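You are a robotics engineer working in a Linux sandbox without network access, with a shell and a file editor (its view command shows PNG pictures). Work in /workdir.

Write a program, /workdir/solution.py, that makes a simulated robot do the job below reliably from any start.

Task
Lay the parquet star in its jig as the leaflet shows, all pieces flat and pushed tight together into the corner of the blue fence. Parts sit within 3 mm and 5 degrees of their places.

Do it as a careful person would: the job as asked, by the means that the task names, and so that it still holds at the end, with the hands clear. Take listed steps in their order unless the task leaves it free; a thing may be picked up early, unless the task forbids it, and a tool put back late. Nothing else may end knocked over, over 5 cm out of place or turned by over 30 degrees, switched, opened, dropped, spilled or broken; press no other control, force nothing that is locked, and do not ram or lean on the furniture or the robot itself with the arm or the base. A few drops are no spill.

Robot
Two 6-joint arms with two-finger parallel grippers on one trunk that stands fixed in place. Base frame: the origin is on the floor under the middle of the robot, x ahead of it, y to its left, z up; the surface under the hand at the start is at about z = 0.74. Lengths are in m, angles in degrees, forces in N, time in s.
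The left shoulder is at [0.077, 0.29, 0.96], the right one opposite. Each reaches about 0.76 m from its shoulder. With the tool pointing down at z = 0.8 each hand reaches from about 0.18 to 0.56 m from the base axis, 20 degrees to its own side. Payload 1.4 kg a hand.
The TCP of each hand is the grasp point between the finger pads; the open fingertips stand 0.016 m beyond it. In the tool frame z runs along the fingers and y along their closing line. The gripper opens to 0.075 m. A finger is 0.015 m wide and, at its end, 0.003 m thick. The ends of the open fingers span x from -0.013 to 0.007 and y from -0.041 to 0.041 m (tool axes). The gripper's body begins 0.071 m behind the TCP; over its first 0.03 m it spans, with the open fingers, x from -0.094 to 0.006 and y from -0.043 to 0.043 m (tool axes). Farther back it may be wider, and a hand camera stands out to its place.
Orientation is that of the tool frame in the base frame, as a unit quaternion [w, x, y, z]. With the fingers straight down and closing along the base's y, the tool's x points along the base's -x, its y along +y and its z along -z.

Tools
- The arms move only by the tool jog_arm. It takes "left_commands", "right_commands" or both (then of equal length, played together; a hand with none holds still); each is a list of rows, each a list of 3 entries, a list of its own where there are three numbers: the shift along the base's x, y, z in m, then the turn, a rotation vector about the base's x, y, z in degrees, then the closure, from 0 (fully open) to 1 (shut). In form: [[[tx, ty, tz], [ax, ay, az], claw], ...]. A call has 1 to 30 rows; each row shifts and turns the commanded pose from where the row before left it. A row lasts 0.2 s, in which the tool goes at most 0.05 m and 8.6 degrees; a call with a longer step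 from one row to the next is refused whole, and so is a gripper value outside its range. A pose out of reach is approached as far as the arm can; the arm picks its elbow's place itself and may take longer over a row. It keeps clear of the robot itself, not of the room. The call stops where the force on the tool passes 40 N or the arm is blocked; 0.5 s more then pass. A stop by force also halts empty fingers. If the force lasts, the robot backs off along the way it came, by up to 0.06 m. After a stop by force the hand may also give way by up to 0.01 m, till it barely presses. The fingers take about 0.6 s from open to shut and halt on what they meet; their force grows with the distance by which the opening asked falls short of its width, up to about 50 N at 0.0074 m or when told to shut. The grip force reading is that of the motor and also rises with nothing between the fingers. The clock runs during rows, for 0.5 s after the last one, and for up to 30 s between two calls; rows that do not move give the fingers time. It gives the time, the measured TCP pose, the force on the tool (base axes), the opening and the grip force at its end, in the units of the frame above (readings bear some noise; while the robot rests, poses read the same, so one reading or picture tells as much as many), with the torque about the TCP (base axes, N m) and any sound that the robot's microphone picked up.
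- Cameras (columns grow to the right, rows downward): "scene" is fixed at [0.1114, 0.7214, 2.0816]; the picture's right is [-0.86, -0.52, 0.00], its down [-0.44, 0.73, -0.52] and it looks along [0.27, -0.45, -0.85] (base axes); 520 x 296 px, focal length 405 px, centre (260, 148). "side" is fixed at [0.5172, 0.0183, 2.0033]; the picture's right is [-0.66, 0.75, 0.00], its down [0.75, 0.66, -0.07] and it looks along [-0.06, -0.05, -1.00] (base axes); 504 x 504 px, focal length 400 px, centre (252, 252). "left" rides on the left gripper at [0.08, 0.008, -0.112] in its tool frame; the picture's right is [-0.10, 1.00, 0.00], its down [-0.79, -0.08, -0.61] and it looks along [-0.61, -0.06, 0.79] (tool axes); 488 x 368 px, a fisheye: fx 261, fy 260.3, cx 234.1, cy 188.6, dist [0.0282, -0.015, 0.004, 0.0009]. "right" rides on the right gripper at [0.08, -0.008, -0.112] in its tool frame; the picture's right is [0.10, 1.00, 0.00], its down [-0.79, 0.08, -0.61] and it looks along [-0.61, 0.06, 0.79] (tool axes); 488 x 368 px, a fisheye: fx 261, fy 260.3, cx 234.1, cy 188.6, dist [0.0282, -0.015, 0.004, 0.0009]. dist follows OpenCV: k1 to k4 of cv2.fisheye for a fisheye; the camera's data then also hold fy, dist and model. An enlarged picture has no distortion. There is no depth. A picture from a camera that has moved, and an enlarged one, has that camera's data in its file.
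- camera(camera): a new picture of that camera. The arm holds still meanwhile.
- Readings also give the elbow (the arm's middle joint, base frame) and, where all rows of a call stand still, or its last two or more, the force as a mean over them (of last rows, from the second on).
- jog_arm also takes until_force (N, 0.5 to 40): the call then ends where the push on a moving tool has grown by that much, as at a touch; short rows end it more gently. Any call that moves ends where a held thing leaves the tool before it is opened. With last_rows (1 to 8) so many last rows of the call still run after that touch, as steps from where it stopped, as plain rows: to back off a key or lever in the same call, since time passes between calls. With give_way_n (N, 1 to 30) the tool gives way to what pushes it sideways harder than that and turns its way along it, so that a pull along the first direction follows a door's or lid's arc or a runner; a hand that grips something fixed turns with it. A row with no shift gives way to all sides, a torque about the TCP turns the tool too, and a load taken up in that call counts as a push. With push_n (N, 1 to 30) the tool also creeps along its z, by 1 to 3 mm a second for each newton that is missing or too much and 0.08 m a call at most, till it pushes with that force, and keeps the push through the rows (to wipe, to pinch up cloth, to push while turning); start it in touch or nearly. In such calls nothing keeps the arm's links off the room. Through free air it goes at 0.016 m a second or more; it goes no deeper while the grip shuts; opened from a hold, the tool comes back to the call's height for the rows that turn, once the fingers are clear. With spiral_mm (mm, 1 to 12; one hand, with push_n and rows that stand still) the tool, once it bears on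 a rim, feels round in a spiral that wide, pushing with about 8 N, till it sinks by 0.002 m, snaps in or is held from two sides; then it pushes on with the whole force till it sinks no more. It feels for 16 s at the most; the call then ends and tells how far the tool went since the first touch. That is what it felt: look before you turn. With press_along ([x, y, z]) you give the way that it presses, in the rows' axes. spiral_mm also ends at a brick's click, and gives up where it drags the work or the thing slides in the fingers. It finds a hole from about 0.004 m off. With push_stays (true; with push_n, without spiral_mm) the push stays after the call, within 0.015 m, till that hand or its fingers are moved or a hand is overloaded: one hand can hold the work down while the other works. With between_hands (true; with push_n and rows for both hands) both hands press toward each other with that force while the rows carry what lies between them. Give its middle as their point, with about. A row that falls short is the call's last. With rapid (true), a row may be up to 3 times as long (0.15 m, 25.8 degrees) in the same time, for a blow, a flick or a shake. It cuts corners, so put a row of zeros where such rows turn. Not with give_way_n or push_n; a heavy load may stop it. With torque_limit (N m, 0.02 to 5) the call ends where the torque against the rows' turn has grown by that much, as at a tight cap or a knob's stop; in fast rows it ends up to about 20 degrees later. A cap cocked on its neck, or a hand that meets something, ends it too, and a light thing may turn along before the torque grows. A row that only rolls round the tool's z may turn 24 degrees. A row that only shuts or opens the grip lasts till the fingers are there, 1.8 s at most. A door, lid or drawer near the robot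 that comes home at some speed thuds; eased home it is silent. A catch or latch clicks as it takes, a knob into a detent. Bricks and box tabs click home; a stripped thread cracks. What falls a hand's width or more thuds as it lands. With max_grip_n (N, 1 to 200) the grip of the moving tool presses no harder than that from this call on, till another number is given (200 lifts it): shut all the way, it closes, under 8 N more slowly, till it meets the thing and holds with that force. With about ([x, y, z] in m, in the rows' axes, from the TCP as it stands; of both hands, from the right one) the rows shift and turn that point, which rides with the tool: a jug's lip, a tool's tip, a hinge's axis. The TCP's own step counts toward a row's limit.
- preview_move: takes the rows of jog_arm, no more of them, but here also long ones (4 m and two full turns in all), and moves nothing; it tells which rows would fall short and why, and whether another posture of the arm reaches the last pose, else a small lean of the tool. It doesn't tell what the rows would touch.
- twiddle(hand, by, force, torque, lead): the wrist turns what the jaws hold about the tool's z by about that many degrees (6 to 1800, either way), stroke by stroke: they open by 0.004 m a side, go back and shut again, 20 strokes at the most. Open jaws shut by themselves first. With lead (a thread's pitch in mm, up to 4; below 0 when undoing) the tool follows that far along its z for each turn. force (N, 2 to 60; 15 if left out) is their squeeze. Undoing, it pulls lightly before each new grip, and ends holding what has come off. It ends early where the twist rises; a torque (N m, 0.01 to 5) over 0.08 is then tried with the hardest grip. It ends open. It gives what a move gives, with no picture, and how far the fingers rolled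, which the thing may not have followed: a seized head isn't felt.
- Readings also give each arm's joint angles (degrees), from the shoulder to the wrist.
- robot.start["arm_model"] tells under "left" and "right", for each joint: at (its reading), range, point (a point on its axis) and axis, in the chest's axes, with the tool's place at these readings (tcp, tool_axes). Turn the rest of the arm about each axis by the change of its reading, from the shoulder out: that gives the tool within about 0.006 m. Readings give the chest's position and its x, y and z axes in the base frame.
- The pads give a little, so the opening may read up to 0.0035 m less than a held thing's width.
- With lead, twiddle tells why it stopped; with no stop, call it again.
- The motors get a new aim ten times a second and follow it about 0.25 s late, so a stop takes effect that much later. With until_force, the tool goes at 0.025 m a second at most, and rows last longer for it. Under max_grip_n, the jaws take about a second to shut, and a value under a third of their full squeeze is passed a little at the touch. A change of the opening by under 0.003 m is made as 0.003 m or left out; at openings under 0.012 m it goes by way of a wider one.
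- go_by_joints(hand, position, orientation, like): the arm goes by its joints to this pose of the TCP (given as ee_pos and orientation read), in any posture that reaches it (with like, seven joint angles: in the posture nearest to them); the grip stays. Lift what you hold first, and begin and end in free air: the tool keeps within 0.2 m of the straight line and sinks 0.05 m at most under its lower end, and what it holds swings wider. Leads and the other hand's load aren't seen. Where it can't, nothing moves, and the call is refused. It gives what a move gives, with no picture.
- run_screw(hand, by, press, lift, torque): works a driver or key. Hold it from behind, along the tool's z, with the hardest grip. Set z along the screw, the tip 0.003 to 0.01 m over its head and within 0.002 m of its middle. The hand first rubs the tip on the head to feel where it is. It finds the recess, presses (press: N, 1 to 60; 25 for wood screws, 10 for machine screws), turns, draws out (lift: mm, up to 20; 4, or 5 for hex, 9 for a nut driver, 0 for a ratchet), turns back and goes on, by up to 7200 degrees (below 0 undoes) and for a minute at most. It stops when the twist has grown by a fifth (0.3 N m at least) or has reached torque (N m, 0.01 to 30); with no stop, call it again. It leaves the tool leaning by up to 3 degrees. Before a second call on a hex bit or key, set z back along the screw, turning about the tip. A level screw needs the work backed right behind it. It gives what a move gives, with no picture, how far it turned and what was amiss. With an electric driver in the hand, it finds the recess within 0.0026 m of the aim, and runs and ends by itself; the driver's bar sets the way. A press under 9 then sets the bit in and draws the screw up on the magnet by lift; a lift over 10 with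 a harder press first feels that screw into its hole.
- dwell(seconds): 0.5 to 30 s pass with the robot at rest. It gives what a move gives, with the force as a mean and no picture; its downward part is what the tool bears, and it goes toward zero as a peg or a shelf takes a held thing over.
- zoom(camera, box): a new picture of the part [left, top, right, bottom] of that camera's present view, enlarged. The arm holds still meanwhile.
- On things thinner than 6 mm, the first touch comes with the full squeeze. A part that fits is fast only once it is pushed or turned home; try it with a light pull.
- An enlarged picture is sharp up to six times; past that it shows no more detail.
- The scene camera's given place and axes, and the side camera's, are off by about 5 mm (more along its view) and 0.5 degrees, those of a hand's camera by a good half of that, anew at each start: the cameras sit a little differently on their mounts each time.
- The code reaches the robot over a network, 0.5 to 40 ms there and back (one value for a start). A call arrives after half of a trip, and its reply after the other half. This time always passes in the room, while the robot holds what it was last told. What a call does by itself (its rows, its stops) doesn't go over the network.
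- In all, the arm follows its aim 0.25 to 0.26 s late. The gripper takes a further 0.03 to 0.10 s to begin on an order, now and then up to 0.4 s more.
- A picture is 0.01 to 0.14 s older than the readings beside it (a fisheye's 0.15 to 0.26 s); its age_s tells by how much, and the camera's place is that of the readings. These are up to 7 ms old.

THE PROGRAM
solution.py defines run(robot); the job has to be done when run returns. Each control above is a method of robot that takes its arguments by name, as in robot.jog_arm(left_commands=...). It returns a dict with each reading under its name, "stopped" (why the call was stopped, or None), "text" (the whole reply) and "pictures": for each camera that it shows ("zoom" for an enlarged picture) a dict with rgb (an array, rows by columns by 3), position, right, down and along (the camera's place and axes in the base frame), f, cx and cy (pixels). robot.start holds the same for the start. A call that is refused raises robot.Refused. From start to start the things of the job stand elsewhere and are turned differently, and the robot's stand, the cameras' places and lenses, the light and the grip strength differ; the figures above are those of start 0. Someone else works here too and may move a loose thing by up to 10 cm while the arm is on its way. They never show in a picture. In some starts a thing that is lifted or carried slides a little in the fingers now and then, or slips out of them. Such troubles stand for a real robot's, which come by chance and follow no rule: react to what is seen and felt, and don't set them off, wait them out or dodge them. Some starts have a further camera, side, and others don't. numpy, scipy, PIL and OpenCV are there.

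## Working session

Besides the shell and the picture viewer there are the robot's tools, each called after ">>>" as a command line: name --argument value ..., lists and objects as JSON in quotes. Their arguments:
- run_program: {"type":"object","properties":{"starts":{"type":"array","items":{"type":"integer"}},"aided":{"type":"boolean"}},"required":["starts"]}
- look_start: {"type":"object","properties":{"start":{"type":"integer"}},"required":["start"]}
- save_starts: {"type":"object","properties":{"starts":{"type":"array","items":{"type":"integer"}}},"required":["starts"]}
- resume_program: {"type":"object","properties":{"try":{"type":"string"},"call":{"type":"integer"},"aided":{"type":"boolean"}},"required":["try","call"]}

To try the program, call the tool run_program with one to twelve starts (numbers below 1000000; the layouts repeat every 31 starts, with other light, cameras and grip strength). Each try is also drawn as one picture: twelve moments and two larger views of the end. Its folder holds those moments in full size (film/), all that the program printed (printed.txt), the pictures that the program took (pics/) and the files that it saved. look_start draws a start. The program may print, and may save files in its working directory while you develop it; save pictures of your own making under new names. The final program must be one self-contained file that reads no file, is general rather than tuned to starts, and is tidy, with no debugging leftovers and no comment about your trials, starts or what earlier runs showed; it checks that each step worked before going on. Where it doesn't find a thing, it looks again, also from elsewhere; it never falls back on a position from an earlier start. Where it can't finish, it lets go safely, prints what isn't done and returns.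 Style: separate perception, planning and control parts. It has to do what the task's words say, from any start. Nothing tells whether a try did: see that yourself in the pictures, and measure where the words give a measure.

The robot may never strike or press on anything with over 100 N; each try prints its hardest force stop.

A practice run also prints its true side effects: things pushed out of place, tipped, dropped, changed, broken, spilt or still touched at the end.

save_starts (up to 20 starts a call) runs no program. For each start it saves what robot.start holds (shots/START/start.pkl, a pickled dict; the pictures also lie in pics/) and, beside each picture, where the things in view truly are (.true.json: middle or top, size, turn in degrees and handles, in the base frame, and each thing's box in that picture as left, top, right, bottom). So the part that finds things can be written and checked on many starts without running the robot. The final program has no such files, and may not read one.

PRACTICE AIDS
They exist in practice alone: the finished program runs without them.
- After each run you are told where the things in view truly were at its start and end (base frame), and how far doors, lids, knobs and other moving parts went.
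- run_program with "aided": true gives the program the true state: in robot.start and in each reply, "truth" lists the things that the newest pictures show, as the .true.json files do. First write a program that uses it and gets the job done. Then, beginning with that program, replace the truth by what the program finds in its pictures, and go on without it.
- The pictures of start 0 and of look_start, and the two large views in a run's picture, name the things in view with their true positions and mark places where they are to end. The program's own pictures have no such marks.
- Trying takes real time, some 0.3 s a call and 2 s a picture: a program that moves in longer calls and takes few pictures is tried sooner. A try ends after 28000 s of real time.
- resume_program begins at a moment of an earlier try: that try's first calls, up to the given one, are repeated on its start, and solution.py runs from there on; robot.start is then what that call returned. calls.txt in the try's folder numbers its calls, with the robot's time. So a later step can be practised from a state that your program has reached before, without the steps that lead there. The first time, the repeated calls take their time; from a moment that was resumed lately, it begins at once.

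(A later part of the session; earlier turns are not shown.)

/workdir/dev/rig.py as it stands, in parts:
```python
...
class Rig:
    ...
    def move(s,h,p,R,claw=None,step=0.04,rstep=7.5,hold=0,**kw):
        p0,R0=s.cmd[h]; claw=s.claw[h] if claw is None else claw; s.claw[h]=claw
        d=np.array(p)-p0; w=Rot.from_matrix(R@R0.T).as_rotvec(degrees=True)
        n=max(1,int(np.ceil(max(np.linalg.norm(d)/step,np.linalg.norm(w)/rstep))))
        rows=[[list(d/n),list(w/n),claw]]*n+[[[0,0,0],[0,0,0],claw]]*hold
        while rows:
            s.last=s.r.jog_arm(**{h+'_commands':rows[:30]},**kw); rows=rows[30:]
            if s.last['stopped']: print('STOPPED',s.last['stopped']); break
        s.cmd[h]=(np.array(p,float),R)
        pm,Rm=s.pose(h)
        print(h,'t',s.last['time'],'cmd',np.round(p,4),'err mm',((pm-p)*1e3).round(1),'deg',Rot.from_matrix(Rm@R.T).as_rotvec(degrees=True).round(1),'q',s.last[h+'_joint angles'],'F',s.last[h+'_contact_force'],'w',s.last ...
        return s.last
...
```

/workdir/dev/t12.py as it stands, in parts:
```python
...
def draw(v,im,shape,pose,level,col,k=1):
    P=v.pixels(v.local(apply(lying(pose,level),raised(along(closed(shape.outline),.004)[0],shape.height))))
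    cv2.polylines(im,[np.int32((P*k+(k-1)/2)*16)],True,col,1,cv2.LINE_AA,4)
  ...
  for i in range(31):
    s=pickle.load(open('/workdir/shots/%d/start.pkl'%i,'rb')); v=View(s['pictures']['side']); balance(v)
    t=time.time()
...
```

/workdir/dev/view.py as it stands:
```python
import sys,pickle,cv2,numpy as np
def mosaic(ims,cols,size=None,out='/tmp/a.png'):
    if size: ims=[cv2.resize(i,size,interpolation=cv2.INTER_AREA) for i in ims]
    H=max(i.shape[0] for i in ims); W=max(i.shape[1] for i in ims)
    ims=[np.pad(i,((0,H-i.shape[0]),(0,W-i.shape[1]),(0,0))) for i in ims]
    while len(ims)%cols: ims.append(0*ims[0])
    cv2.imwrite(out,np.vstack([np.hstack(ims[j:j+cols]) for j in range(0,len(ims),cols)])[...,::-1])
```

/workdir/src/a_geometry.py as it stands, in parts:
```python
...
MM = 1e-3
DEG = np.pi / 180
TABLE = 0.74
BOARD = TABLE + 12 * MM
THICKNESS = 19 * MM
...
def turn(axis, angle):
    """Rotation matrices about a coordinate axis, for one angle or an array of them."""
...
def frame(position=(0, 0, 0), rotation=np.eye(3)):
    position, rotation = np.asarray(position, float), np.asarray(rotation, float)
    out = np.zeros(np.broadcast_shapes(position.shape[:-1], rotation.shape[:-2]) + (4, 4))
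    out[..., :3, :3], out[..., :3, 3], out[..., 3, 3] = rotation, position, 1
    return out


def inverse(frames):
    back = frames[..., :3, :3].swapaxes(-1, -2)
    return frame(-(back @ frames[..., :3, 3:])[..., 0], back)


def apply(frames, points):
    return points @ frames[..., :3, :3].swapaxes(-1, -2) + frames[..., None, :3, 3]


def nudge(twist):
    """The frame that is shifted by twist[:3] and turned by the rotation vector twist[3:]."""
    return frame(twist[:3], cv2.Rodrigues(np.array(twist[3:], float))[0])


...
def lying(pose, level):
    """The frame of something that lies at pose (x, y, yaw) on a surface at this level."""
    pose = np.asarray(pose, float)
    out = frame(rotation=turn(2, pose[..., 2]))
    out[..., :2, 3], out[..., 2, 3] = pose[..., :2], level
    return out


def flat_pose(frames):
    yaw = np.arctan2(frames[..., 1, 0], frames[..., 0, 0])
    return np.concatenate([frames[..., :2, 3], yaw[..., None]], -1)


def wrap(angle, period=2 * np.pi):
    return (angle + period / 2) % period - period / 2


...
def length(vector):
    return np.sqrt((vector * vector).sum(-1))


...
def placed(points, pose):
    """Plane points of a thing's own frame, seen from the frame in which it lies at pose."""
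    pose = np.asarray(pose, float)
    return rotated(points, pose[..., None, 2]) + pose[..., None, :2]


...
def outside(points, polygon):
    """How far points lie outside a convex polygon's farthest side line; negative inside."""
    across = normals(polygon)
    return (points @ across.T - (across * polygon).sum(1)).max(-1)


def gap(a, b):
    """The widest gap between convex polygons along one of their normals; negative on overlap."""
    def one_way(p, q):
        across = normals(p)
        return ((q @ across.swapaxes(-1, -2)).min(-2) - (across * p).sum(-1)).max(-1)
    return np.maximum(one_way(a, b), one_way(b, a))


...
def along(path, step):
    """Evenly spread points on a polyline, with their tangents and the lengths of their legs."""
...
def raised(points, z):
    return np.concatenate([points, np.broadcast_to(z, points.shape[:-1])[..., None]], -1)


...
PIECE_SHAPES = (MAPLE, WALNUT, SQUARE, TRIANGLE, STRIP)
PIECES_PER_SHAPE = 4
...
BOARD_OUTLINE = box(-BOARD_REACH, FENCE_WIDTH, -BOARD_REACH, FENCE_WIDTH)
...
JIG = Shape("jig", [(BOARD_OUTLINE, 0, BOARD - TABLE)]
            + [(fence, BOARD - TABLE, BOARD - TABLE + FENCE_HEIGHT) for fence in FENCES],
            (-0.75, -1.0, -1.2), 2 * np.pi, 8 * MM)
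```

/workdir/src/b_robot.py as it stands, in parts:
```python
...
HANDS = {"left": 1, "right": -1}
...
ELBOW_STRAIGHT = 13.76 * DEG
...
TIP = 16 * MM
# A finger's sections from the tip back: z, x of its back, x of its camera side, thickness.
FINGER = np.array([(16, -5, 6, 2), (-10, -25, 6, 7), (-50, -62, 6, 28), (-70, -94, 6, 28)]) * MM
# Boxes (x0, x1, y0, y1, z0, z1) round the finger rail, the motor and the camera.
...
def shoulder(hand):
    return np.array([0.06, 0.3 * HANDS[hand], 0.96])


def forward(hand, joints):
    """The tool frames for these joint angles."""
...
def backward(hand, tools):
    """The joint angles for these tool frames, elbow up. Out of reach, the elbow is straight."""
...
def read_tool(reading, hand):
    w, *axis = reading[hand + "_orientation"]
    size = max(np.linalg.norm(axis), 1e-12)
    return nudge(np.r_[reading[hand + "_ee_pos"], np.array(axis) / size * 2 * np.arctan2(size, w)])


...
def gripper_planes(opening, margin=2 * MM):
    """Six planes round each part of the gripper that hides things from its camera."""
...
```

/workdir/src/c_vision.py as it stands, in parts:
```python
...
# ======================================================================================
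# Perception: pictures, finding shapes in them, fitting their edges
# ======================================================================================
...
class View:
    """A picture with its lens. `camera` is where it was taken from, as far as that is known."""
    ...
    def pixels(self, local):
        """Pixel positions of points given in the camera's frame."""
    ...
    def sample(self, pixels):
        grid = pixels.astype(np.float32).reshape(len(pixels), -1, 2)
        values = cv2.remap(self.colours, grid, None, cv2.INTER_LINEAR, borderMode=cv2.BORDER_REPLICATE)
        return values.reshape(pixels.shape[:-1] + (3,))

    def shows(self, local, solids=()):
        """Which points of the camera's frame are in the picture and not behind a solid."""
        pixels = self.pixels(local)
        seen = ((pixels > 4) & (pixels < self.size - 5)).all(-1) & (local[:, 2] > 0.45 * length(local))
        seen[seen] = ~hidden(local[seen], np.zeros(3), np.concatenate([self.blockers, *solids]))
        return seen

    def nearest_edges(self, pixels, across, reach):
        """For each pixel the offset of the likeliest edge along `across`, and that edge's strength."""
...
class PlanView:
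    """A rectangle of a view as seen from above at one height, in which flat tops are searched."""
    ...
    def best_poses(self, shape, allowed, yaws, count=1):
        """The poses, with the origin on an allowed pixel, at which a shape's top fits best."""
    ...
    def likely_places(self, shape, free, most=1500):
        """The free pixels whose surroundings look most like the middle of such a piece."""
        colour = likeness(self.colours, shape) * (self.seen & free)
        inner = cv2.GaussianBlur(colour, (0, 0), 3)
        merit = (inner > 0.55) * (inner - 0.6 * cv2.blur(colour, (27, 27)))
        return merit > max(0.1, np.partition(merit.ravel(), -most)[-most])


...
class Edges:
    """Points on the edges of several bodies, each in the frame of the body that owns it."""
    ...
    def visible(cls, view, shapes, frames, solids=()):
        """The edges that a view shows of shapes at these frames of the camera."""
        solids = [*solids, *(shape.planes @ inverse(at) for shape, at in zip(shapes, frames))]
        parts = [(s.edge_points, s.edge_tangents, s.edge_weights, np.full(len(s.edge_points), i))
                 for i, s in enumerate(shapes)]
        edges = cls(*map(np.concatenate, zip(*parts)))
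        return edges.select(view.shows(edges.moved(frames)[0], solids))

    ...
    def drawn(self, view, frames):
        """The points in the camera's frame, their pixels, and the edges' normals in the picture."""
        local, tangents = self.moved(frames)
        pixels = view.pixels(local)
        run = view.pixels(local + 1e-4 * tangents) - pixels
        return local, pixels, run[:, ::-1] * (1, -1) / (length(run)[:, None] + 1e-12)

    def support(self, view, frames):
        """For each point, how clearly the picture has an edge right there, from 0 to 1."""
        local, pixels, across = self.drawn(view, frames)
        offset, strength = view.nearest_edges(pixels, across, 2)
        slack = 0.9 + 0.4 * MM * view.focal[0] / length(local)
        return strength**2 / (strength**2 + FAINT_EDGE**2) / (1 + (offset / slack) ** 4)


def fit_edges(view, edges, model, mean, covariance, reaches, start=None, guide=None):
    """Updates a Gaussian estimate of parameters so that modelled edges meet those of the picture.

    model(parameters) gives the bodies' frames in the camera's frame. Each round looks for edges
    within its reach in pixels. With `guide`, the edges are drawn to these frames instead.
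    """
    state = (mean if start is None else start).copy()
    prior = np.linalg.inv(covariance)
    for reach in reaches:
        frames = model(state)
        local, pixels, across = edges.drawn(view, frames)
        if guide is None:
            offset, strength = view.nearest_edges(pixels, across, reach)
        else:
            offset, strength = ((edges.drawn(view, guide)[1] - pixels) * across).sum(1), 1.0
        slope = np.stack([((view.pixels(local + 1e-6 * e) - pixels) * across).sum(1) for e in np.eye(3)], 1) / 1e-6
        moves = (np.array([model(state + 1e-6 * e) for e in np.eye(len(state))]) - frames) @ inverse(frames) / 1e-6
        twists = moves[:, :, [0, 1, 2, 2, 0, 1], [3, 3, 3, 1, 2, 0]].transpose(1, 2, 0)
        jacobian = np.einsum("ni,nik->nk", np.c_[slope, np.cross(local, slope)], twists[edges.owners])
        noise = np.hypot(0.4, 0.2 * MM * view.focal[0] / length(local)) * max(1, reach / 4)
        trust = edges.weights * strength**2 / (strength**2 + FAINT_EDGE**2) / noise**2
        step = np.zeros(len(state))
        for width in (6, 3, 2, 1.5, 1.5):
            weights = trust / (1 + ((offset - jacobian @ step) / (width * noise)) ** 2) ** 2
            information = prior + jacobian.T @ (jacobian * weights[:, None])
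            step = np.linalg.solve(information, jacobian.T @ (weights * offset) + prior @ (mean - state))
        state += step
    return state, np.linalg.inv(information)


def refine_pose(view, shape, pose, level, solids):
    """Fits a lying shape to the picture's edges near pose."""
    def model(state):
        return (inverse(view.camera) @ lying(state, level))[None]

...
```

View /tmp/a.png

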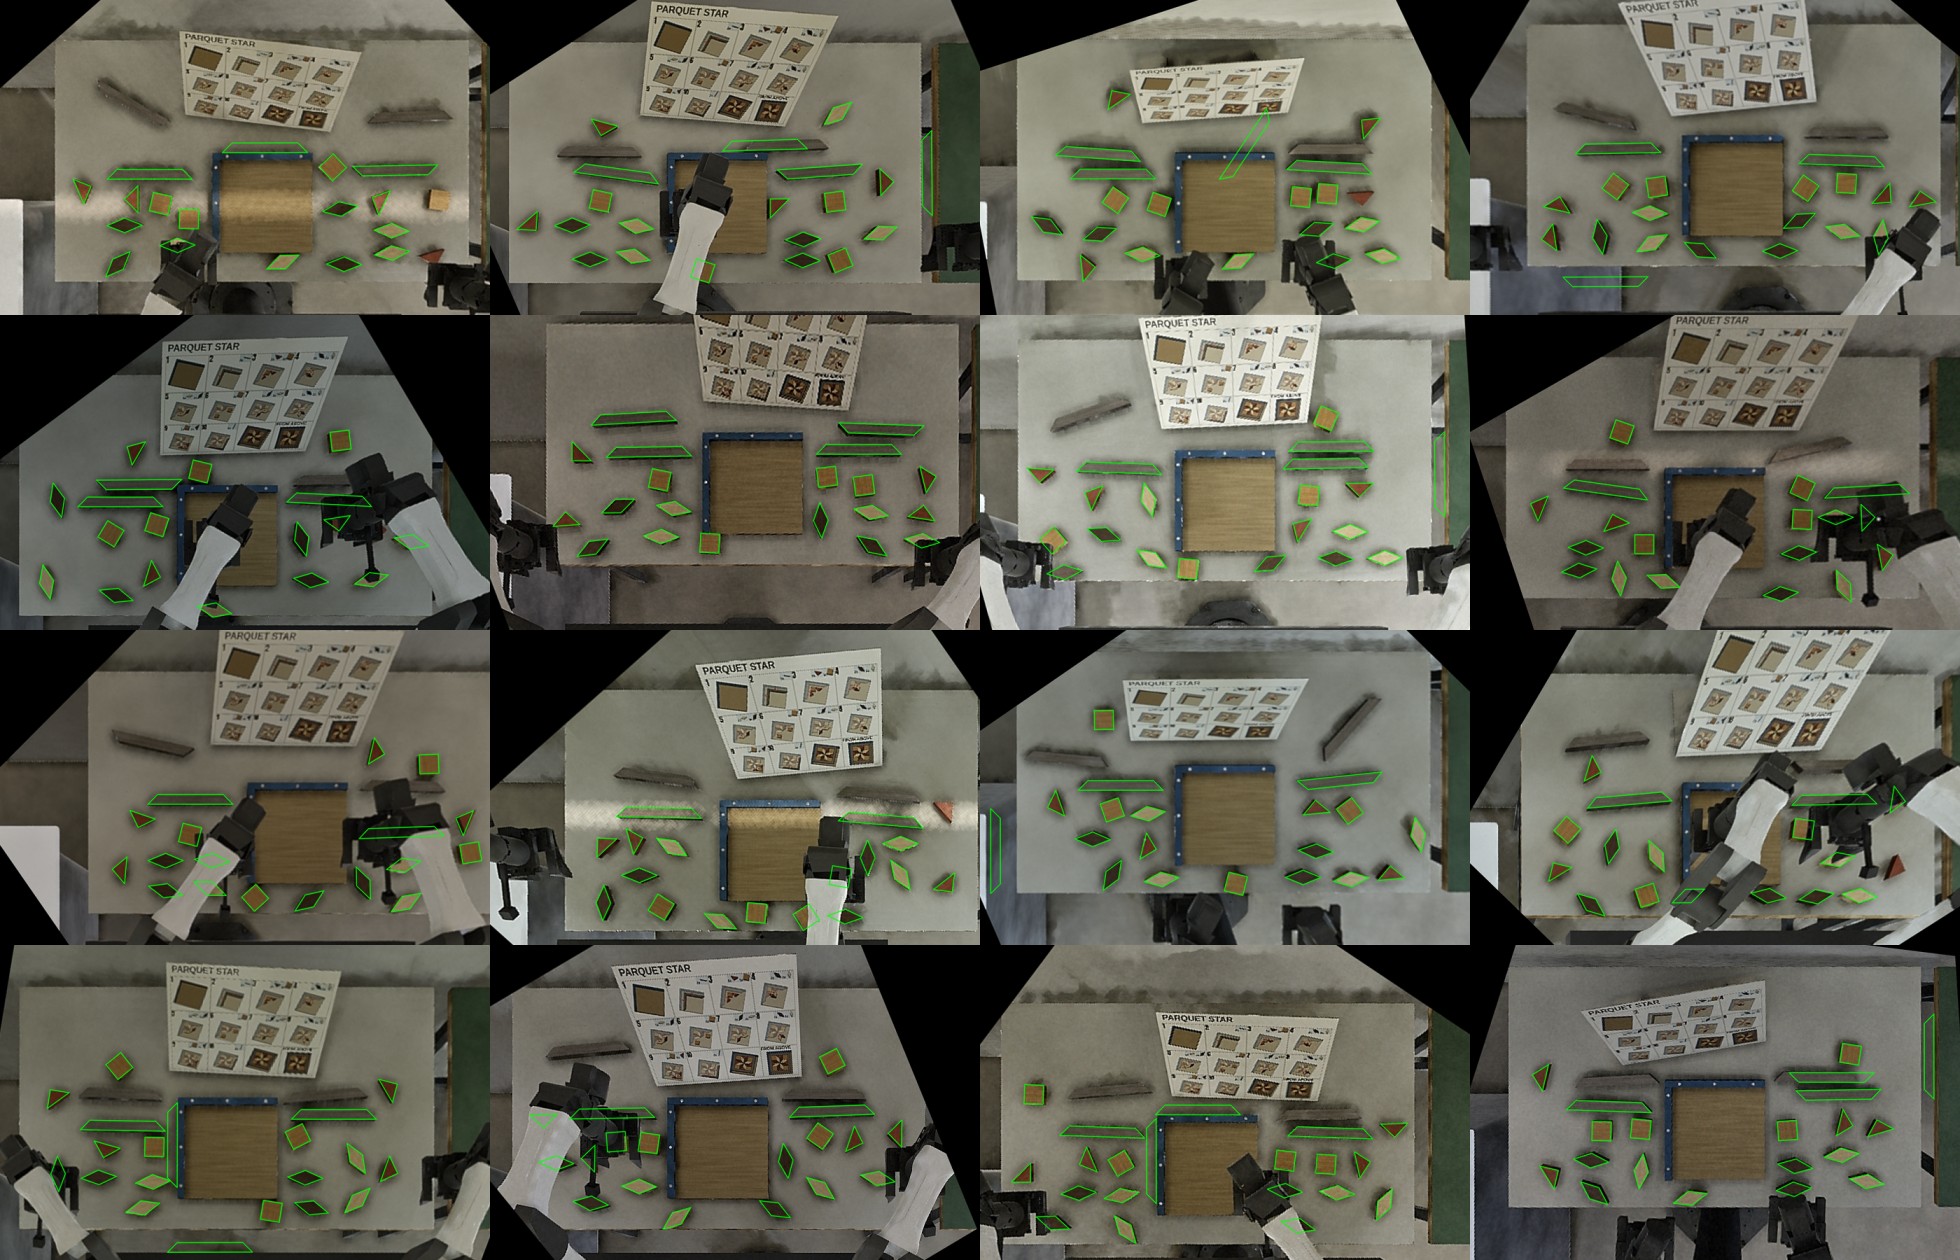

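```bash
cd /workdir/src; python - <<'EOF'
s=open('a_geometry.py').read()
s=s.replace('''    """The frame that is shifted by twist[:3] and turned by the rotation vector twist[3:]."""
    return frame(twist[:3], cv2.Rodrigues(np.array(twist[3:], float))[0])
''','''    """The frames that are shifted by the first three numbers and turned a little by the others."""
    return frame(twist[..., :3], turn(0, twist[..., 3]) @ turn(1, twist[..., 4]) @ turn(2, twist[..., 5]))
''')
s=s.replace("(-0.75, -1.0, -1.2), 2","(-0.8, -0.85, -1.0), 2")
open('a_geometry.py','w').write(s)
s=open('b_robot.py').read()
s=s.replace('''    return nudge(np.r_[reading[hand + "_ee_pos"], np.array(axis) / size * 2 * np.arctan2(size, w)])''',
'''    return frame(reading[hand + "_ee_pos"], cv2.Rodrigues(np.array(axis) / size * 2 * np.arctan2(size, w))[0])''')
open('b_robot.py','w').write(s)
s=open('c_vision.py').read()
s=s.replace("np.array([model(state + 1e-6 * e) for e in np.eye(len(state))]) - frames","model(state + 1e-6 * np.eye(len(state))) - frames")
s=s.replace("return (inverse(view.camera) @ lying(state, level))[None]","return (inverse(view.camera) @ lying(state, level))[..., None, :, :]")
s=s.replace("model(parameters) gives the bodies' frames in the camera's frame. Each round looks for edges\n    within","model(parameters) gives the bodies' frames in the camera's frame, also for a stack of\n    parameter vectors. Each round looks for edges within")
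open('c_vision.py','w').write(s)
EOF
cat > /workdir/dev/t14.py <<'EOF'
# learn the fingers' silhouette polylines
from t12 import *
from scipy.optimize import least_squares
NOM={h:None for h in HANDS}
V=[]
for i in range(31):
    s=pickle.load(open('/workdir/shots/%d/start.pkl'%i,'rb'))
    for h in HANDS:
        v=View(s['pictures'][h]); V.append((v,inverse(read_tool(s,h))@v.reported,s[h+'_gripper_width'],h))
M=np.array([m for _,m,_,h in V if h=='left']); print(M.mean(0),M.std(0)*1e3)
def polylines(k,w):
    out=[]
    zo=np.array([15,5,-5,-10,-20,-35,-48])*MM; zi=np.array([15,8,0,-10,-20,-35,-48])*MM
    for s in(1,-1):
        out.append(np.c_[np.full(7,6*MM),s*(w/2+k[:7]),zo]); out.append(np.c_[k[7:14],np.full(7,s*w/2),zi])
        out.append(np.array([(k[14],s*(w/2),TIP),(k[14],s*(w/2+.002),TIP)]))
    return out
def edges(k,w):
    P,T,L=map(np.concatenate,zip(*[along(p,.002) for p in polylines(k,w)])); return Edges(P,T,np.where(L<.003,3.,.3),np.zeros(len(P),int))
k=np.r_[2,4,6,7,12.3,20,27,-5,-10,-17,-25,-34,-47,-60,6]*MM
for it in range(4):
    A=[];b=[];X=[]
    for v,m,w,h in V:
        E=edges(k,w); model=lambda x:inverse(m@nudge(x))[...,None,:,:]
        sh=np.arange(-.006,.0061,.001)
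        best=max((np.dot(E.support(v,model(np.r_[a,c,0,0,0,0])),E.weights),a,c) for a in sh for c in sh) if it==0 else (0,*v.x[:2])
        x,C=fit_edges(v,E,model,np.zeros(6),np.diag([.003]*3+[.3*DEG]*3)**2,(4,3,2),start=np.r_[best[1],best[2],0,0,0,0] if it==0 else v.x); v.x=x; X.append(x)
        l,px,n=E.drawn(v,model(x)); off,st=v.nearest_edges(px,n,3)
        xm=x; J=np.stack([((edges(k+1e-6*e,w).drawn(v,model(x))[1]-px)*n).sum(1)/1e-6 if len(edges(k+1e-6*e,w).points)==len(px) else 0*off for e in np.eye(15)],1)
        wt=np.sqrt(st**2/(st**2+.15**2)/(1+off**2)); A.append(J*wt[:,None]); b.append(wt*(off))
    X=np.array(X); k=k+np.linalg.lstsq(np.vstack(A),np.concatenate(b),rcond=None)[0]
    print('k',(k*1e3).round(2),'\n  mean',X.mean(0)*np.r_[[1e3]*3,[1/DEG]*3],'sd',X.std(0)*np.r_[[1e3]*3,[1/DEG]*3],'post',np.sqrt(np.diag(C))*np.r_[[1e3]*3,[1/DEG]*3],'rms',np.concatenate(b).std())
print('tip in tool',[np.array([apply(inverse(v.x*0+1 and 0 or m) if 0 else (m@nudge(v.x))@inverse(m),np.array([[0,0,TIP]]))[0]-[0,0,TIP] for v,m,w,h in V]).std(0)*1e3] if 0 else '')
ims=[]
for (v,m,w,h),i in zip(V[:4],[0,0,1,1]):
    s=pickle.load(open('/workdir/shots/%d/start.pkl'%i,'rb')); im=cv2.resize(s['pictures'][h]['rgb'],None,fx=3,fy=3,interpolation=cv2.INTER_CUBIC)
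    for u in edges(k,w).drawn(v,inverse(m@nudge(v.x))[None])[1]: cv2.circle(im,tuple(np.int32(u*3+1.5)),1,(255,255,0),-1)
    ims.append(im[400:900,230:1230])
mosaic(ims,2)
EOF
cd /workdir/dev; time python t14.py
```

```text
[[-0.1  -0.79 -0.61  0.08]
 [ 1.   -0.08 -0.06  0.01]
 [ 0.   -0.61  0.79 -0.11]
 [ 0.    0.    0.    1.  ]] [[1.24 0.76 0.98 0.74]
 [0.12 1.39 1.28 0.65]
 [1.43 0.97 0.75 0.18]
 [0.   0.   0.   0.  ]]
k [  2.41   4.29   6.1    7.04  11.39  19.78  26.89  -5.98 -12.13 -19.06 -25.72 -31.98 -43.92 -60.3    5.97] 
  mean [-0.3  -0.71  0.24 -0.03 -0.02  0.  ] sd [2.02 1.75 2.44 0.08 0.06 0.18] post [0.72 0.66 0.42 0.26 0.27 0.14] rms 0.5308936752045623
k [  2.5    4.34   6.13   7.11  11.1   19.03  27.24  -6.46 -12.81 -19.33 -25.73 -32.03 -42.22 -58.98   6.01] 
  mean [-0.36 -0.79  0.43 -0.04  0.01  0.  ] sd [2.08 1.79 2.81 0.08 0.08 0.16] post [0.69 0.61 0.33 0.24 0.26 0.13] rms 0.4091172106031851
k [  2.52   4.35   6.14   7.1   11.2   18.11  27.56  -6.68 -12.96 -19.41 -25.78 -32.08 -41.86 -56.57   6.06] 
  mean [-0.39 -0.87  0.46 -0.06  0.02 -0.  ] sd [2.09 1.8  2.83 0.08 0.08 0.19] post [0.67 0.57 0.31 0.22 0.25 0.13] rms 0.3798951394431129
k [  2.53   4.36   6.16   7.11  11.33  17.69  27.47  -6.73 -13.06 -19.47 -25.85 -32.1  -41.95 -54.12   6.1 ] 
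  mean [-0.39 -0.98  0.5  -0.09  0.02  0.01] sd [2.09 1.79 2.83 0.09 0.09 0.18] post [0.66 0.51 0.31 0.21 0.25 0.12] rms 0.3459529885409489
tip in tool 
real	0m15.777s
user	0m14.778s
sys	0m0.400s
```

View /tmp/a.png

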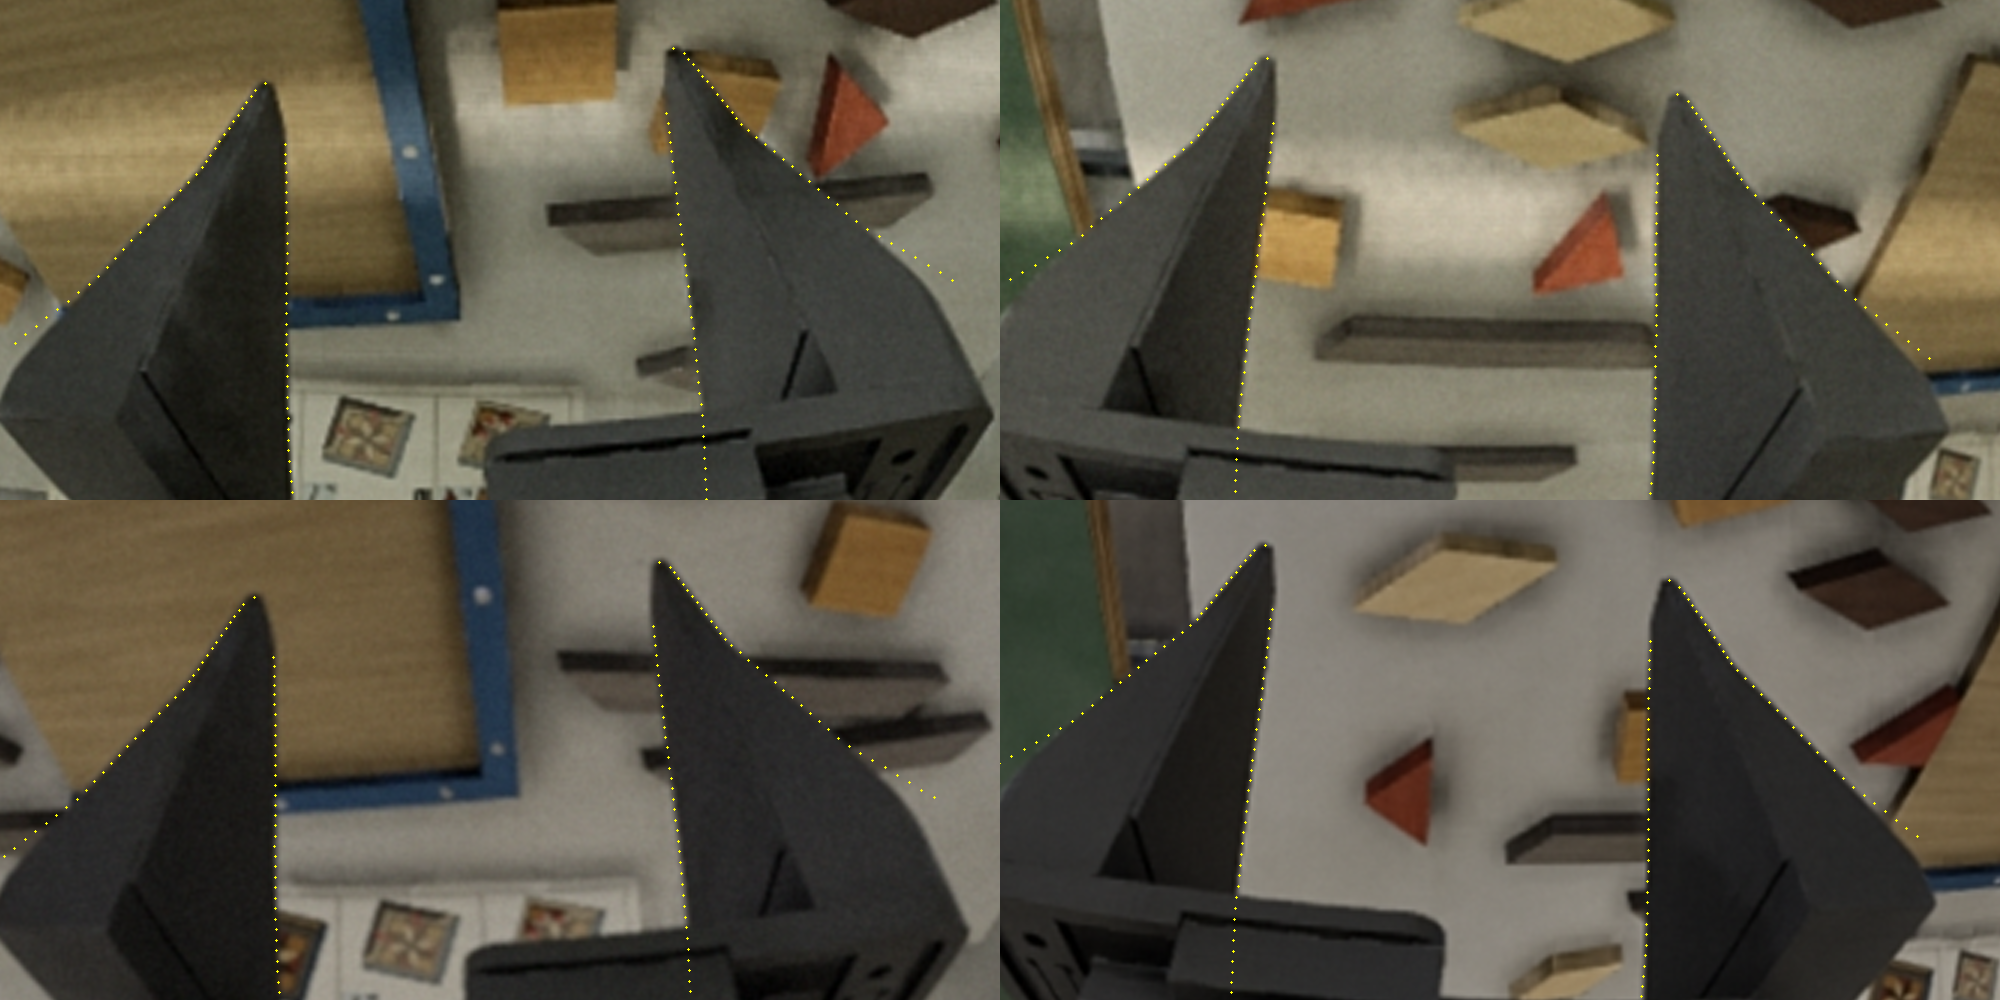

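```bash
cd /workdir/src; python - <<'EOF'
s=open('b_robot.py').read()
s=s.replace("FINGER = np.array([(16, -5, 6, 2), (-10, -25, 6, 7), (-50, -62, 6, 28), (-70, -94, 6, 28)]) * MM",
'''FINGER = np.array([(16, -6.5, 6, 2.3), (-11, -27, 6, 7.1), (-50, -58, 6, 24), (-70, -94, 6, 28)]) * MM
# The lines (x, y beyond the pad, z) along which the hand's camera sees a finger's outline.
FINGER_OUTLINE = [np.array(line) * MM for line in ([(5.5, 2.5, 14), (5.5, 7.1, -11), (5.5, 16, -32)],
                                                   [(-7.2, 0, 14), (-19.9, 0, -1), (-42.4, 0, -36)],
                                                   [(5.6, 0, 15), (5.6, 2, 15)])]''')
open('b_robot.py','w').write(s)
EOF
cat > d_world.py <<'EOF'
from c_vision import *

# ======================================================================================
# Perception: the estimate of where the arms and the things truly are
# ======================================================================================

# Per arm: joint offsets, sag under load, camera mount, shoulder mount, passing joint errors,
# and the noise of one picture's pose.
OFFSETS, SAG, MOUNT, BASE, PASSING, JITTER = (slice(a, b) for a, b in itertools.pairwise((0, 6, 9, 15, 21, 27, 33)))
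ARM_SPREAD = np.r_[[2.5 * DEG] * 6, [0.03] * 3, [3 * MM] * 3, [0.3 * DEG] * 3, 3 * MM, 3 * MM, 6 * MM, [0.3 * DEG] * 3,
                   [0.08 * DEG] * 3, [0.2 * DEG] * 3, [0.5 * MM] * 3, [0.08 * DEG] * 3]
UNSURE = np.array([10 * MM, 10 * MM, 10 * DEG])
TABLE_AREA = np.array([(0.12, -0.76), (0.92, 0.76)])
SURE_SCORE, FAIR_SCORE = 0.62, 0.45


def joint_errors(joints, parameters):
    """By how much the joints truly stand beyond their readings."""
    _, lift, elbow, bend, _, _ = np.moveaxis(joints, -1, 0)
    levers = np.sin(np.stack([lift, lift + elbow - ELBOW_STRAIGHT, lift + elbow + bend], -1)) * (0.85, 0.5, 0.16)
    errors = parameters[..., OFFSETS] + parameters[..., PASSING] + 0 * joints
    errors[..., 1:4] += parameters[..., SAG] * np.cumsum(levers[..., ::-1], -1)[..., ::-1]
    return errors


def shoulder_error(hand, parameters):
    return frame(shoulder(hand)) @ nudge(parameters[..., BASE]) @ frame(-shoulder(hand))


def true_tool(hand, joints, parameters):
    return shoulder_error(hand, parameters) @ forward(hand, joints + joint_errors(joints, parameters))


def camera_on_hand(view, mount, opening):
    """The error of a hand camera's mount and its covariance, from the fingers' outline."""
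    lines = [along((line + (0, opening / 2, 0)) * (1, side, 1), 2 * MM) for line in FINGER_OUTLINE for side in (1, -1)]
    points, tangents, legs = map(np.concatenate, zip(*lines))
    edges = Edges(points, tangents, np.where(legs < 3 * MM, 3.0, 0.4), np.zeros(len(legs), int))

    def model(state):
        return inverse(mount @ nudge(state))[..., None, :, :]

    shifts = [np.r_[x, y, 0, 0, 0, 0] * MM for x in range(-8, 9) for y in range(-8, 9)]
    start = max(shifts, key=lambda shift: edges.support(view, model(shift)) @ edges.weights)
    return fit_edges(view, edges, model, np.zeros(6), np.diag(ARM_SPREAD[MOUNT] ** 2), (4, 3, 2), start)


class Thing:
    """The jig or a piece. Its pose is part of the world's state."""

    def __init__(self, world, shape):
        self.world, self.shape = world, shape
        self.index = len(world.state) + np.arange(3)
        self.level = TABLE
        self.present = True
        self.score = 0.0
        self.sightings = 0
        self.seen_at = -1

    @property
    def pose(self):
        return self.world.state[self.index]

    @property
    def frame(self):
        return lying(self.pose, self.level)

    @property
    def outline(self):
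        return placed(self.shape.outline, self.pose)


class World:
    """One Kalman filter over both arms' errors and the poses of all things found so far."""

    def __init__(self, start):
        self.state = np.zeros(2 * len(ARM_SPREAD))
        self.covariance = np.diag(np.tile(ARM_SPREAD, 2) ** 2)
        self.arms = dict(zip(HANDS, np.arange(len(self.state)).reshape(2, -1)))
        self.mounts, self.last_joints, self.white = {}, {}, {}
        self.jig, self.pieces, self.pictures = None, [], 0
        for hand in HANDS:
            tool = read_tool(start, hand)
            self.mounts[hand] = inverse(tool) @ View(start["pictures"][hand]).reported
            self.last_joints[hand] = backward(hand, tool)

    # ---- the arms

    def tool(self, hand, reading):
        """Where the tool truly is when it reads as this frame."""
        return true_tool(hand, backward(hand, reading), self.state[self.arms[hand]])

    def joints_for(self, hand, tools):
        """The joint readings at which the tool truly is at these frames."""
        parameters = self.state[self.arms[hand]]
        wanted = backward(hand, inverse(shoulder_error(hand, parameters)) @ tools)
        return wanted - joint_errors(wanted - joint_errors(wanted, parameters), parameters)

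    def camera(self, hand, joints, parameters):
        return (true_tool(hand, joints, parameters) @ self.mounts[hand]
                @ nudge(parameters[..., MOUNT] + parameters[..., JITTER]))

    def calibrate_mount(self, hand, view, opening):
        self.restart(self.arms[hand][MOUNT], *camera_on_hand(view, self.mounts[hand], opening))

    def restart(self, index, mean, covariance):
        self.state[index] = mean
        self.covariance[index], self.covariance[:, index] = 0, 0
        self.covariance[np.ix_(index, index)] = covariance

    def arm_moved(self, hand, joints):
        """Lets the passing errors of the last picture fade with the way that the arm has gone."""
        index = self.arms[hand][PASSING]
        kept = 0.9 * np.exp(-np.linalg.norm(joints - self.last_joints[hand]) / 0.6)
        self.state[index] *= kept
        self.covariance[index] *= kept
        self.covariance[:, index] *= kept
        self.covariance[index, index] += (1 - kept**2) * ARM_SPREAD[PASSING] ** 2
        self.restart(self.arms[hand][JITTER], 0, np.diag(ARM_SPREAD[JITTER] ** 2))
        self.last_joints[hand] = joints

    # ---- the things

    @property
    def things(self):
        return [thing for thing in [self.jig, *self.pieces] if thing and thing.present]

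    def level_at(self, point):
        return BOARD if self.jig and outside(point, placed(BOARD_OUTLINE, self.jig.pose)) < 0 else TABLE

    def add(self, shape):
        thing = Thing(self, shape)
        self.state, self.covariance = np.pad(self.state, (0, 3)), np.pad(self.covariance, (0, 3))
        if shape is JIG:
            self.jig = thing
        else:
            self.pieces.append(thing)
        return thing

    def put(self, thing, pose, spread=UNSURE):
        """Notes that a thing now lies about here."""
        self.restart(thing.index, pose, np.diag(spread**2))
        thing.level = TABLE if thing is self.jig else self.level_at(pose[:2])
        thing.present = True

    def loosen(self, thing, spread):
        self.covariance[thing.index, thing.index] += spread**2

    def solids(self, view, but=None):
        return [thing.shape.planes @ inverse(thing.frame) @ view.camera for thing in self.things if thing is not but]

    def appraise(self, view, thing):
        return appraise(view, thing.shape, inverse(view.camera) @ thing.frame, self.solids(view, but=thing))

    # ---- taking in a picture

    def observe(self, hand, view, reading, opening, held=()):
        """Updates the arm's errors and the things in view from one picture of a hand's camera.

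        `held` are the planes, in the tool's frame, of what the hand carries.
        """
        joints = backward(hand, reading)
        self.arm_moved(hand, joints)
        self.pictures += 1
        parameters = self.state[self.arms[hand]]
        view.camera = self.camera(hand, joints, parameters)
        view.mount = self.mounts[hand] @ nudge(parameters[MOUNT])
        view.blockers = np.concatenate([gripper_planes(opening), *held]) @ view.mount
        self.balance_colours(hand, view)
        if self.jig is None and not self.discover_jig(view):
            return
        matches = self.match(hand, view)
        before = self.state.copy(), self.covariance.copy()
        self.align(hand, view, joints, matches)
        self.judge(view)
        self.discover_pieces(view)

    def balance_colours(self, hand, view):
        """Shifts a view's colours so that the bare table is zero."""
        grid = np.stack(np.meshgrid(np.arange(0.27, 0.72, 0.008), np.arange(-0.6, 0.6, 0.008)), -1).reshape(-1, 2)
        for thing in self.things:
            grid = grid[outside(grid, placed(BOARD_OUTLINE, thing.pose) if thing is self.jig else thing.outline) > 0.02]
        local = view.local(raised(grid, TABLE))
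        local = local[view.shows(local) & (length(local) < 0.55)]
        if len(local) > 250 or hand not in self.white:
            colours = view.sample(view.pixels(local))
            greyest = colours[colours[:, 1:].sum(1) <= np.percentile(colours[:, 1:].sum(1), 60)]
            white = np.median(greyest, 0)
            self.white[hand] = 0.5 * (white + self.white.get(hand, white))
        view.colours = view.colours - self.white[hand]

    def search(self, view, shape, pose, level, reach, swing):
        """The best fit of a shape within reach and swing of a pose, if there is any."""
        margin = reach + shape.radius + 8 * MM
        plan = PlanView(view, pose[:2] - margin, pose[:2] + margin, level + shape.height)
        step = min(4 * DEG, 4 * MM / shape.radius)
        yaws = pose[2] + step * np.arange(-round(swing / step), round(swing / step) + 1)
        allowed = length(plan.grid - pose[:2]) < reach
        if reach > 40 * MM:
            allowed[::2] = allowed[:, ::2] = False
        found = plan.best_poses(shape, allowed, yaws)
        return found[0] if found else None

    def discover_jig(self, view):
        pose = self.search(view, JIG, np.array([0.61, 0.1, 0]), TABLE, 0.22, 8 * DEG)
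        if pose is None or appraise(view, JIG, inverse(view.camera) @ lying(refine_pose(view, JIG, pose, TABLE, []), TABLE), [])[1] < 0.3:
            return False
        self.put(self.add(JIG), pose, np.array([0.1, 0.1, 10 * DEG]))
        return True

    def doubt(self, hand, thing):
        """The spread of a thing's pose as a hand's camera will see it."""
        index = np.r_[self.arms[hand], thing.index]
        states = self.state[index] + 1e-6 * np.eye(len(index) + 1, len(index))
        cameras = self.camera(hand, self.last_joints[hand], states[:, :-3])
        seen = flat_pose(cameras[-1] @ inverse(cameras) @ lying(states[:, -3:], thing.level))
        slope = wrap(seen[:-1] - seen[-1]).T / 1e-6
        return np.sqrt(np.diag(slope @ self.covariance[np.ix_(index, index)] @ slope.T))

    def match(self, hand, view):
        """For each known thing in view, the pose near the expected one at which it shows."""
        matches = {}
        for thing in self.things:
            core = view.local(apply(thing.frame, raised(thing.shape.core, thing.shape.height)))
            if view.shows(core).mean() > 0.3 and length(core).min() < 0.5:
                spread = self.doubt(hand, thing)
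                pose = self.search(view, thing.shape, thing.pose, thing.level, min(4 * MM + 2.5 * spread[:2].max(), 0.07),
                                   min(2 * DEG + 2.5 * spread[2], 30 * DEG))
                if pose is not None:
                    matches[thing] = pose
        return matches

    def align(self, hand, view, joints, matches):
        """The Kalman update, from the edges of the matched things."""
        if not matches:
            return
        arm, things = self.arms[hand], list(matches)
        index = np.concatenate([arm] + [thing.index for thing in things])
        levels, shapes = [thing.level for thing in things], [thing.shape for thing in things]

        def model(state):
            poses = state[..., len(arm):].reshape(state.shape[:-1] + (-1, 3))
            return inverse(self.camera(hand, joints, state[..., :len(arm)]))[..., None, :, :] @ lying(poses, levels)

        mean, covariance = self.state[index], self.covariance[np.ix_(index, index)]
        guide = inverse(view.camera) @ lying(list(matches.values()), levels)
        edges = Edges.visible(view, shapes, guide)
        rough, _ = fit_edges(view, edges, model, mean, covariance, (60, 30, 12), guide=guide)
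        state, narrowed = fit_edges(view, Edges.visible(view, shapes, model(rough)), model, mean, covariance,
                                    (5, 4, 3, 2), rough)
        gain = np.linalg.solve(covariance, self.covariance[index]).T
        self.state = self.state + gain @ (state - mean)
        self.covariance = self.covariance - gain @ (covariance - narrowed) @ gain.T
        self.covariance = (self.covariance + self.covariance.T) / 2
        view.camera = self.camera(hand, joints, self.state[arm])

    def judge(self, view):
        """Notes which things the view bears out, and drops the pieces that it shows to be gone."""
        for thing in self.things:
            share, score = self.appraise(view, thing)
            distance = length(thing.frame[:3, 3] - view.camera[:3, 3])
            if share > 0.3 and score > FAIR_SCORE:
                thing.score, thing.seen_at = score, self.pictures
                thing.sightings += 1
            elif share > 0.6 and distance < 0.42 and thing is not self.jig:
                thing.present, thing.score = False, score

    def discover_pieces(self, view):
        """Searches the part of the view that no known thing explains for pieces."""
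        eye = view.camera[:2, 3]
        low, high = np.maximum(eye - 0.36, TABLE_AREA[0]), np.minimum(eye + 0.36, TABLE_AREA[1])
        for level in (TABLE, BOARD):
            board = placed(BOARD_OUTLINE, self.jig.pose)
            if level == BOARD:
                low, high = np.maximum(low, board.min(0) - 0.04), np.minimum(high, board.max(0) + 0.04)
            if (high - low).min() < 0.06:
                continue
            plan = PlanView(view, low, high, level + THICKNESS)
            free = (outside(plan.grid, board) < 0) == (level == BOARD)
            free &= length(raised(plan.grid, level) - view.camera[:3, 3]) < 0.46
            for piece in self.pieces:
                if piece.present:
                    free &= outside(plan.grid, piece.outline) > 2 * MM
            for shape in PIECE_SHAPES:
                self.discover(view, plan, free, shape, level)

    def discover(self, view, plan, free, shape, level):
        kin = [piece for piece in self.pieces if piece.shape is shape]
        if sum(piece.present and (piece.seen_at == self.pictures or length(piece.pose[:2] - view.camera[:2, 3]) > 0.5)
               for piece in kin) >= PIECES_PER_SHAPE:
            return
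        places = plan.likely_places(shape, free)
        if not places.any():
            return
        candidates = []
        for pose in plan.best_poses(shape, places, np.arange(0, shape.period, min(6 * DEG, 6 * MM / shape.radius)), 6):
            pose = refine_pose(view, shape, pose, level, self.solids(view))
            share, score = appraise(view, shape, inverse(view.camera) @ lying(pose, level), self.solids(view))
            if share > 0.7 and score > SURE_SCORE:
                candidates.append((score, pose))
        for score, pose in sorted(candidates, key=lambda candidate: -candidate[0]):
            outline = placed(shape.outline, pose)
            if any(piece.present and gap(outline, piece.outline) < -3 * MM for piece in self.pieces):
                continue
            piece = self.identify(shape, pose)
            self.put(piece, pose, UNSURE / 2)
            piece.score, piece.seen_at = score, self.pictures
            piece.sightings += 1

    def identify(self, shape, pose):
        """The piece that has turned up at pose: one that was lost or not seen, or else a new one."""
        kin = [piece for piece in self.pieces if piece.shape is shape]
        lost = [piece for piece in kin if not piece.present]
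        if lost:
            return min(lost, key=lambda piece: length(piece.pose[:2] - pose[:2]))
        unseen = [piece for piece in kin if piece.seen_at < self.pictures]
        if len(kin) >= PIECES_PER_SHAPE and unseen:
            return min(unseen, key=lambda piece: length(piece.pose[:2] - pose[:2]))
        return self.add(shape)
EOF
cat > /workdir/dev/t15.py <<'EOF'
import sys; sys.path[:0]=['/workdir/src','/workdir/dev']
from d_world import *
from t12 import draw
from view import mosaic
import pickle,json,time
np.set_printoptions(suppress=True,linewidth=200,precision=2)
d=sys.argv[1]; i=int(d.split('start')[1])%31
L=[l for l in pickle.load(open('/workdir/runs/%s/log.pkl'%d,'rb')) if l['tag']=='survey']
st=dict(L[0]['read']); st['pictures']={l['cam']:l['pic'] for l in L[:2]}
W=World(st); ims=[]
order=[2,3,4,5,14,15,12,13,0,1,6,7,8,9,10,11]
for n,k in enumerate(order):
    l=L[k]; h=l['cam']; v=View(l['pic']); t=time.time(); w=l['read'][h+'_gripper_width']
    if n<2: W.calibrate_mount(h,v,w)
    W.observe(h,v,read_tool(l['read'],h),w)
    print(h,round(time.time()-t,2),'jig',W.jig and W.jig.pose*[1e3,1e3,1/DEG],' '.join('%s%.2f'%(p.shape.name[0],p.score) for p in W.things if p.seen_at==W.pictures),'| lost',' '.join('%s%.2f'%(p.shape.name[0],p.score) for p in W.pieces if not p.present))
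    im=l['pic']['rgb'].copy()
    for p in W.things: draw(v,im,p.shape,p.pose,p.level,(0,255,0) if p.seen_at==W.pictures else (255,0,255))
    ims.append(im)
mosaic(ims,4)
for h in HANDS: print(h,W.state[W.arms[h]][:9]/DEG,W.state[W.arms[h]][9:12]*1e3,W.state[W.arms[h]][15:18]*1e3)
J,P=pickle.load(open('/workdir/dev/layouts.pkl','rb'))[i]
print(len(W.pieces),[((min((q.pose for q in W.pieces),key=lambda r:length(r[:2]-p[:2]))-p)[:2]*1e3).round(0).tolist() for n,p in P[:16]])
EOF
cd /workdir/dev; python t15.py 012_start2
```

```text
left 0.74 jig [597.33 121.12  -0.42] j0.54 m0.81 o0.82 o0.75 a0.82 | lost 
right 0.56 jig [588.28 106.21  -1.72] m0.83 w0.67 o0.71 c0.83 a0.72 | lost 
left 0.42 jig [594.66 124.08  -0.18] j0.76 m0.83 o0.95 o0.97 a0.62 c0.65 | lost 
right 0.45 jig [590.43 116.93  -1.83] m0.70 w0.81 o0.97 a0.70 w0.84 o0.84 | lost 
left 0.46 jig [586.46 119.66  -1.01] j0.73 m0.87 o0.89 o0.75 a0.58 m0.79 w0.85 w0.84 | lost 
right 0.44 jig [586.86 119.12  -1.08] m0.76 m0.90 w0.76 o0.83 c0.78 a0.69 w0.86 o0.89 m0.80 | lost 
left 0.41 jig [586.87 120.78  -0.92] j0.85 o0.85 o0.95 a0.70 c0.71 m0.85 a0.88 | lost 
right 0.49 jig [586.95 120.69  -0.72] o0.92 a0.80 o0.82 a0.85 | lost m0.29
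left 0.32 jig [586.44 120.46  -0.61] j0.64 m0.85 o0.79 a0.81 a0.57 w0.83 w0.89 a0.83 c0.74 | lost m0.29
right 0.3 jig [586.12 120.02  -0.57] a0.46 m0.82 w0.72 o0.77 a0.81 w0.71 m0.77 a0.76 | lost 
left 0.37 jig [585.98 120.16  -0.53] j0.68 m0.88 o0.80 o0.88 a0.80 a0.58 w0.73 w0.76 a0.84 a0.58 c0.96 | lost 
right 0.42 jig [586.09 119.97  -0.52] m0.78 w0.77 o0.77 c0.59 a0.78 w0.81 o0.82 m0.75 a0.83 | lost 
left 0.36 jig [586.11 119.98  -0.51] j0.71 o0.92 o0.86 a0.67 c0.71 w0.80 a0.82 | lost 
right 0.43 jig [586.14 120.    -0.47] m0.93 w0.86 o0.82 c0.59 a0.76 o0.78 a0.65 | lost 
left 0.43 jig [586.17 120.03  -0.48]  | lost a0.36
right 0.44 jig [586.17 120.09  -0.46] a0.70 a0.61 c0.65 | lost a0.36
left [ 0.59 -1.1  -0.25  2.79  0.58  0.04  0.84  0.54  2.42] [-2.98 -1.24 -2.05] [ 5.78  3.17 -4.19]
right [-0.62  0.97  1.09 -2.52 -1.35  1.88  0.32  0.72  1.8 ] [-1.76  0.47 -1.55] [-4.96  9.76 14.77]
19 [[-4.0, 0.0], [-4.0, 10.0], [88.0, -215.0], [-4.0, 10.0], [-4.0, 9.0], [-3.0, -1.0], [-4.0, 10.0], [-3.0, -0.0], [-4.0, -0.0], [-4.0, -3.0], [-4.0, -9.0], [-6.0, 8.0], [-11.0, 12.0], [-7.0, 7.0], [-3.0, -0.0], [-3.0, -0.0]]
```

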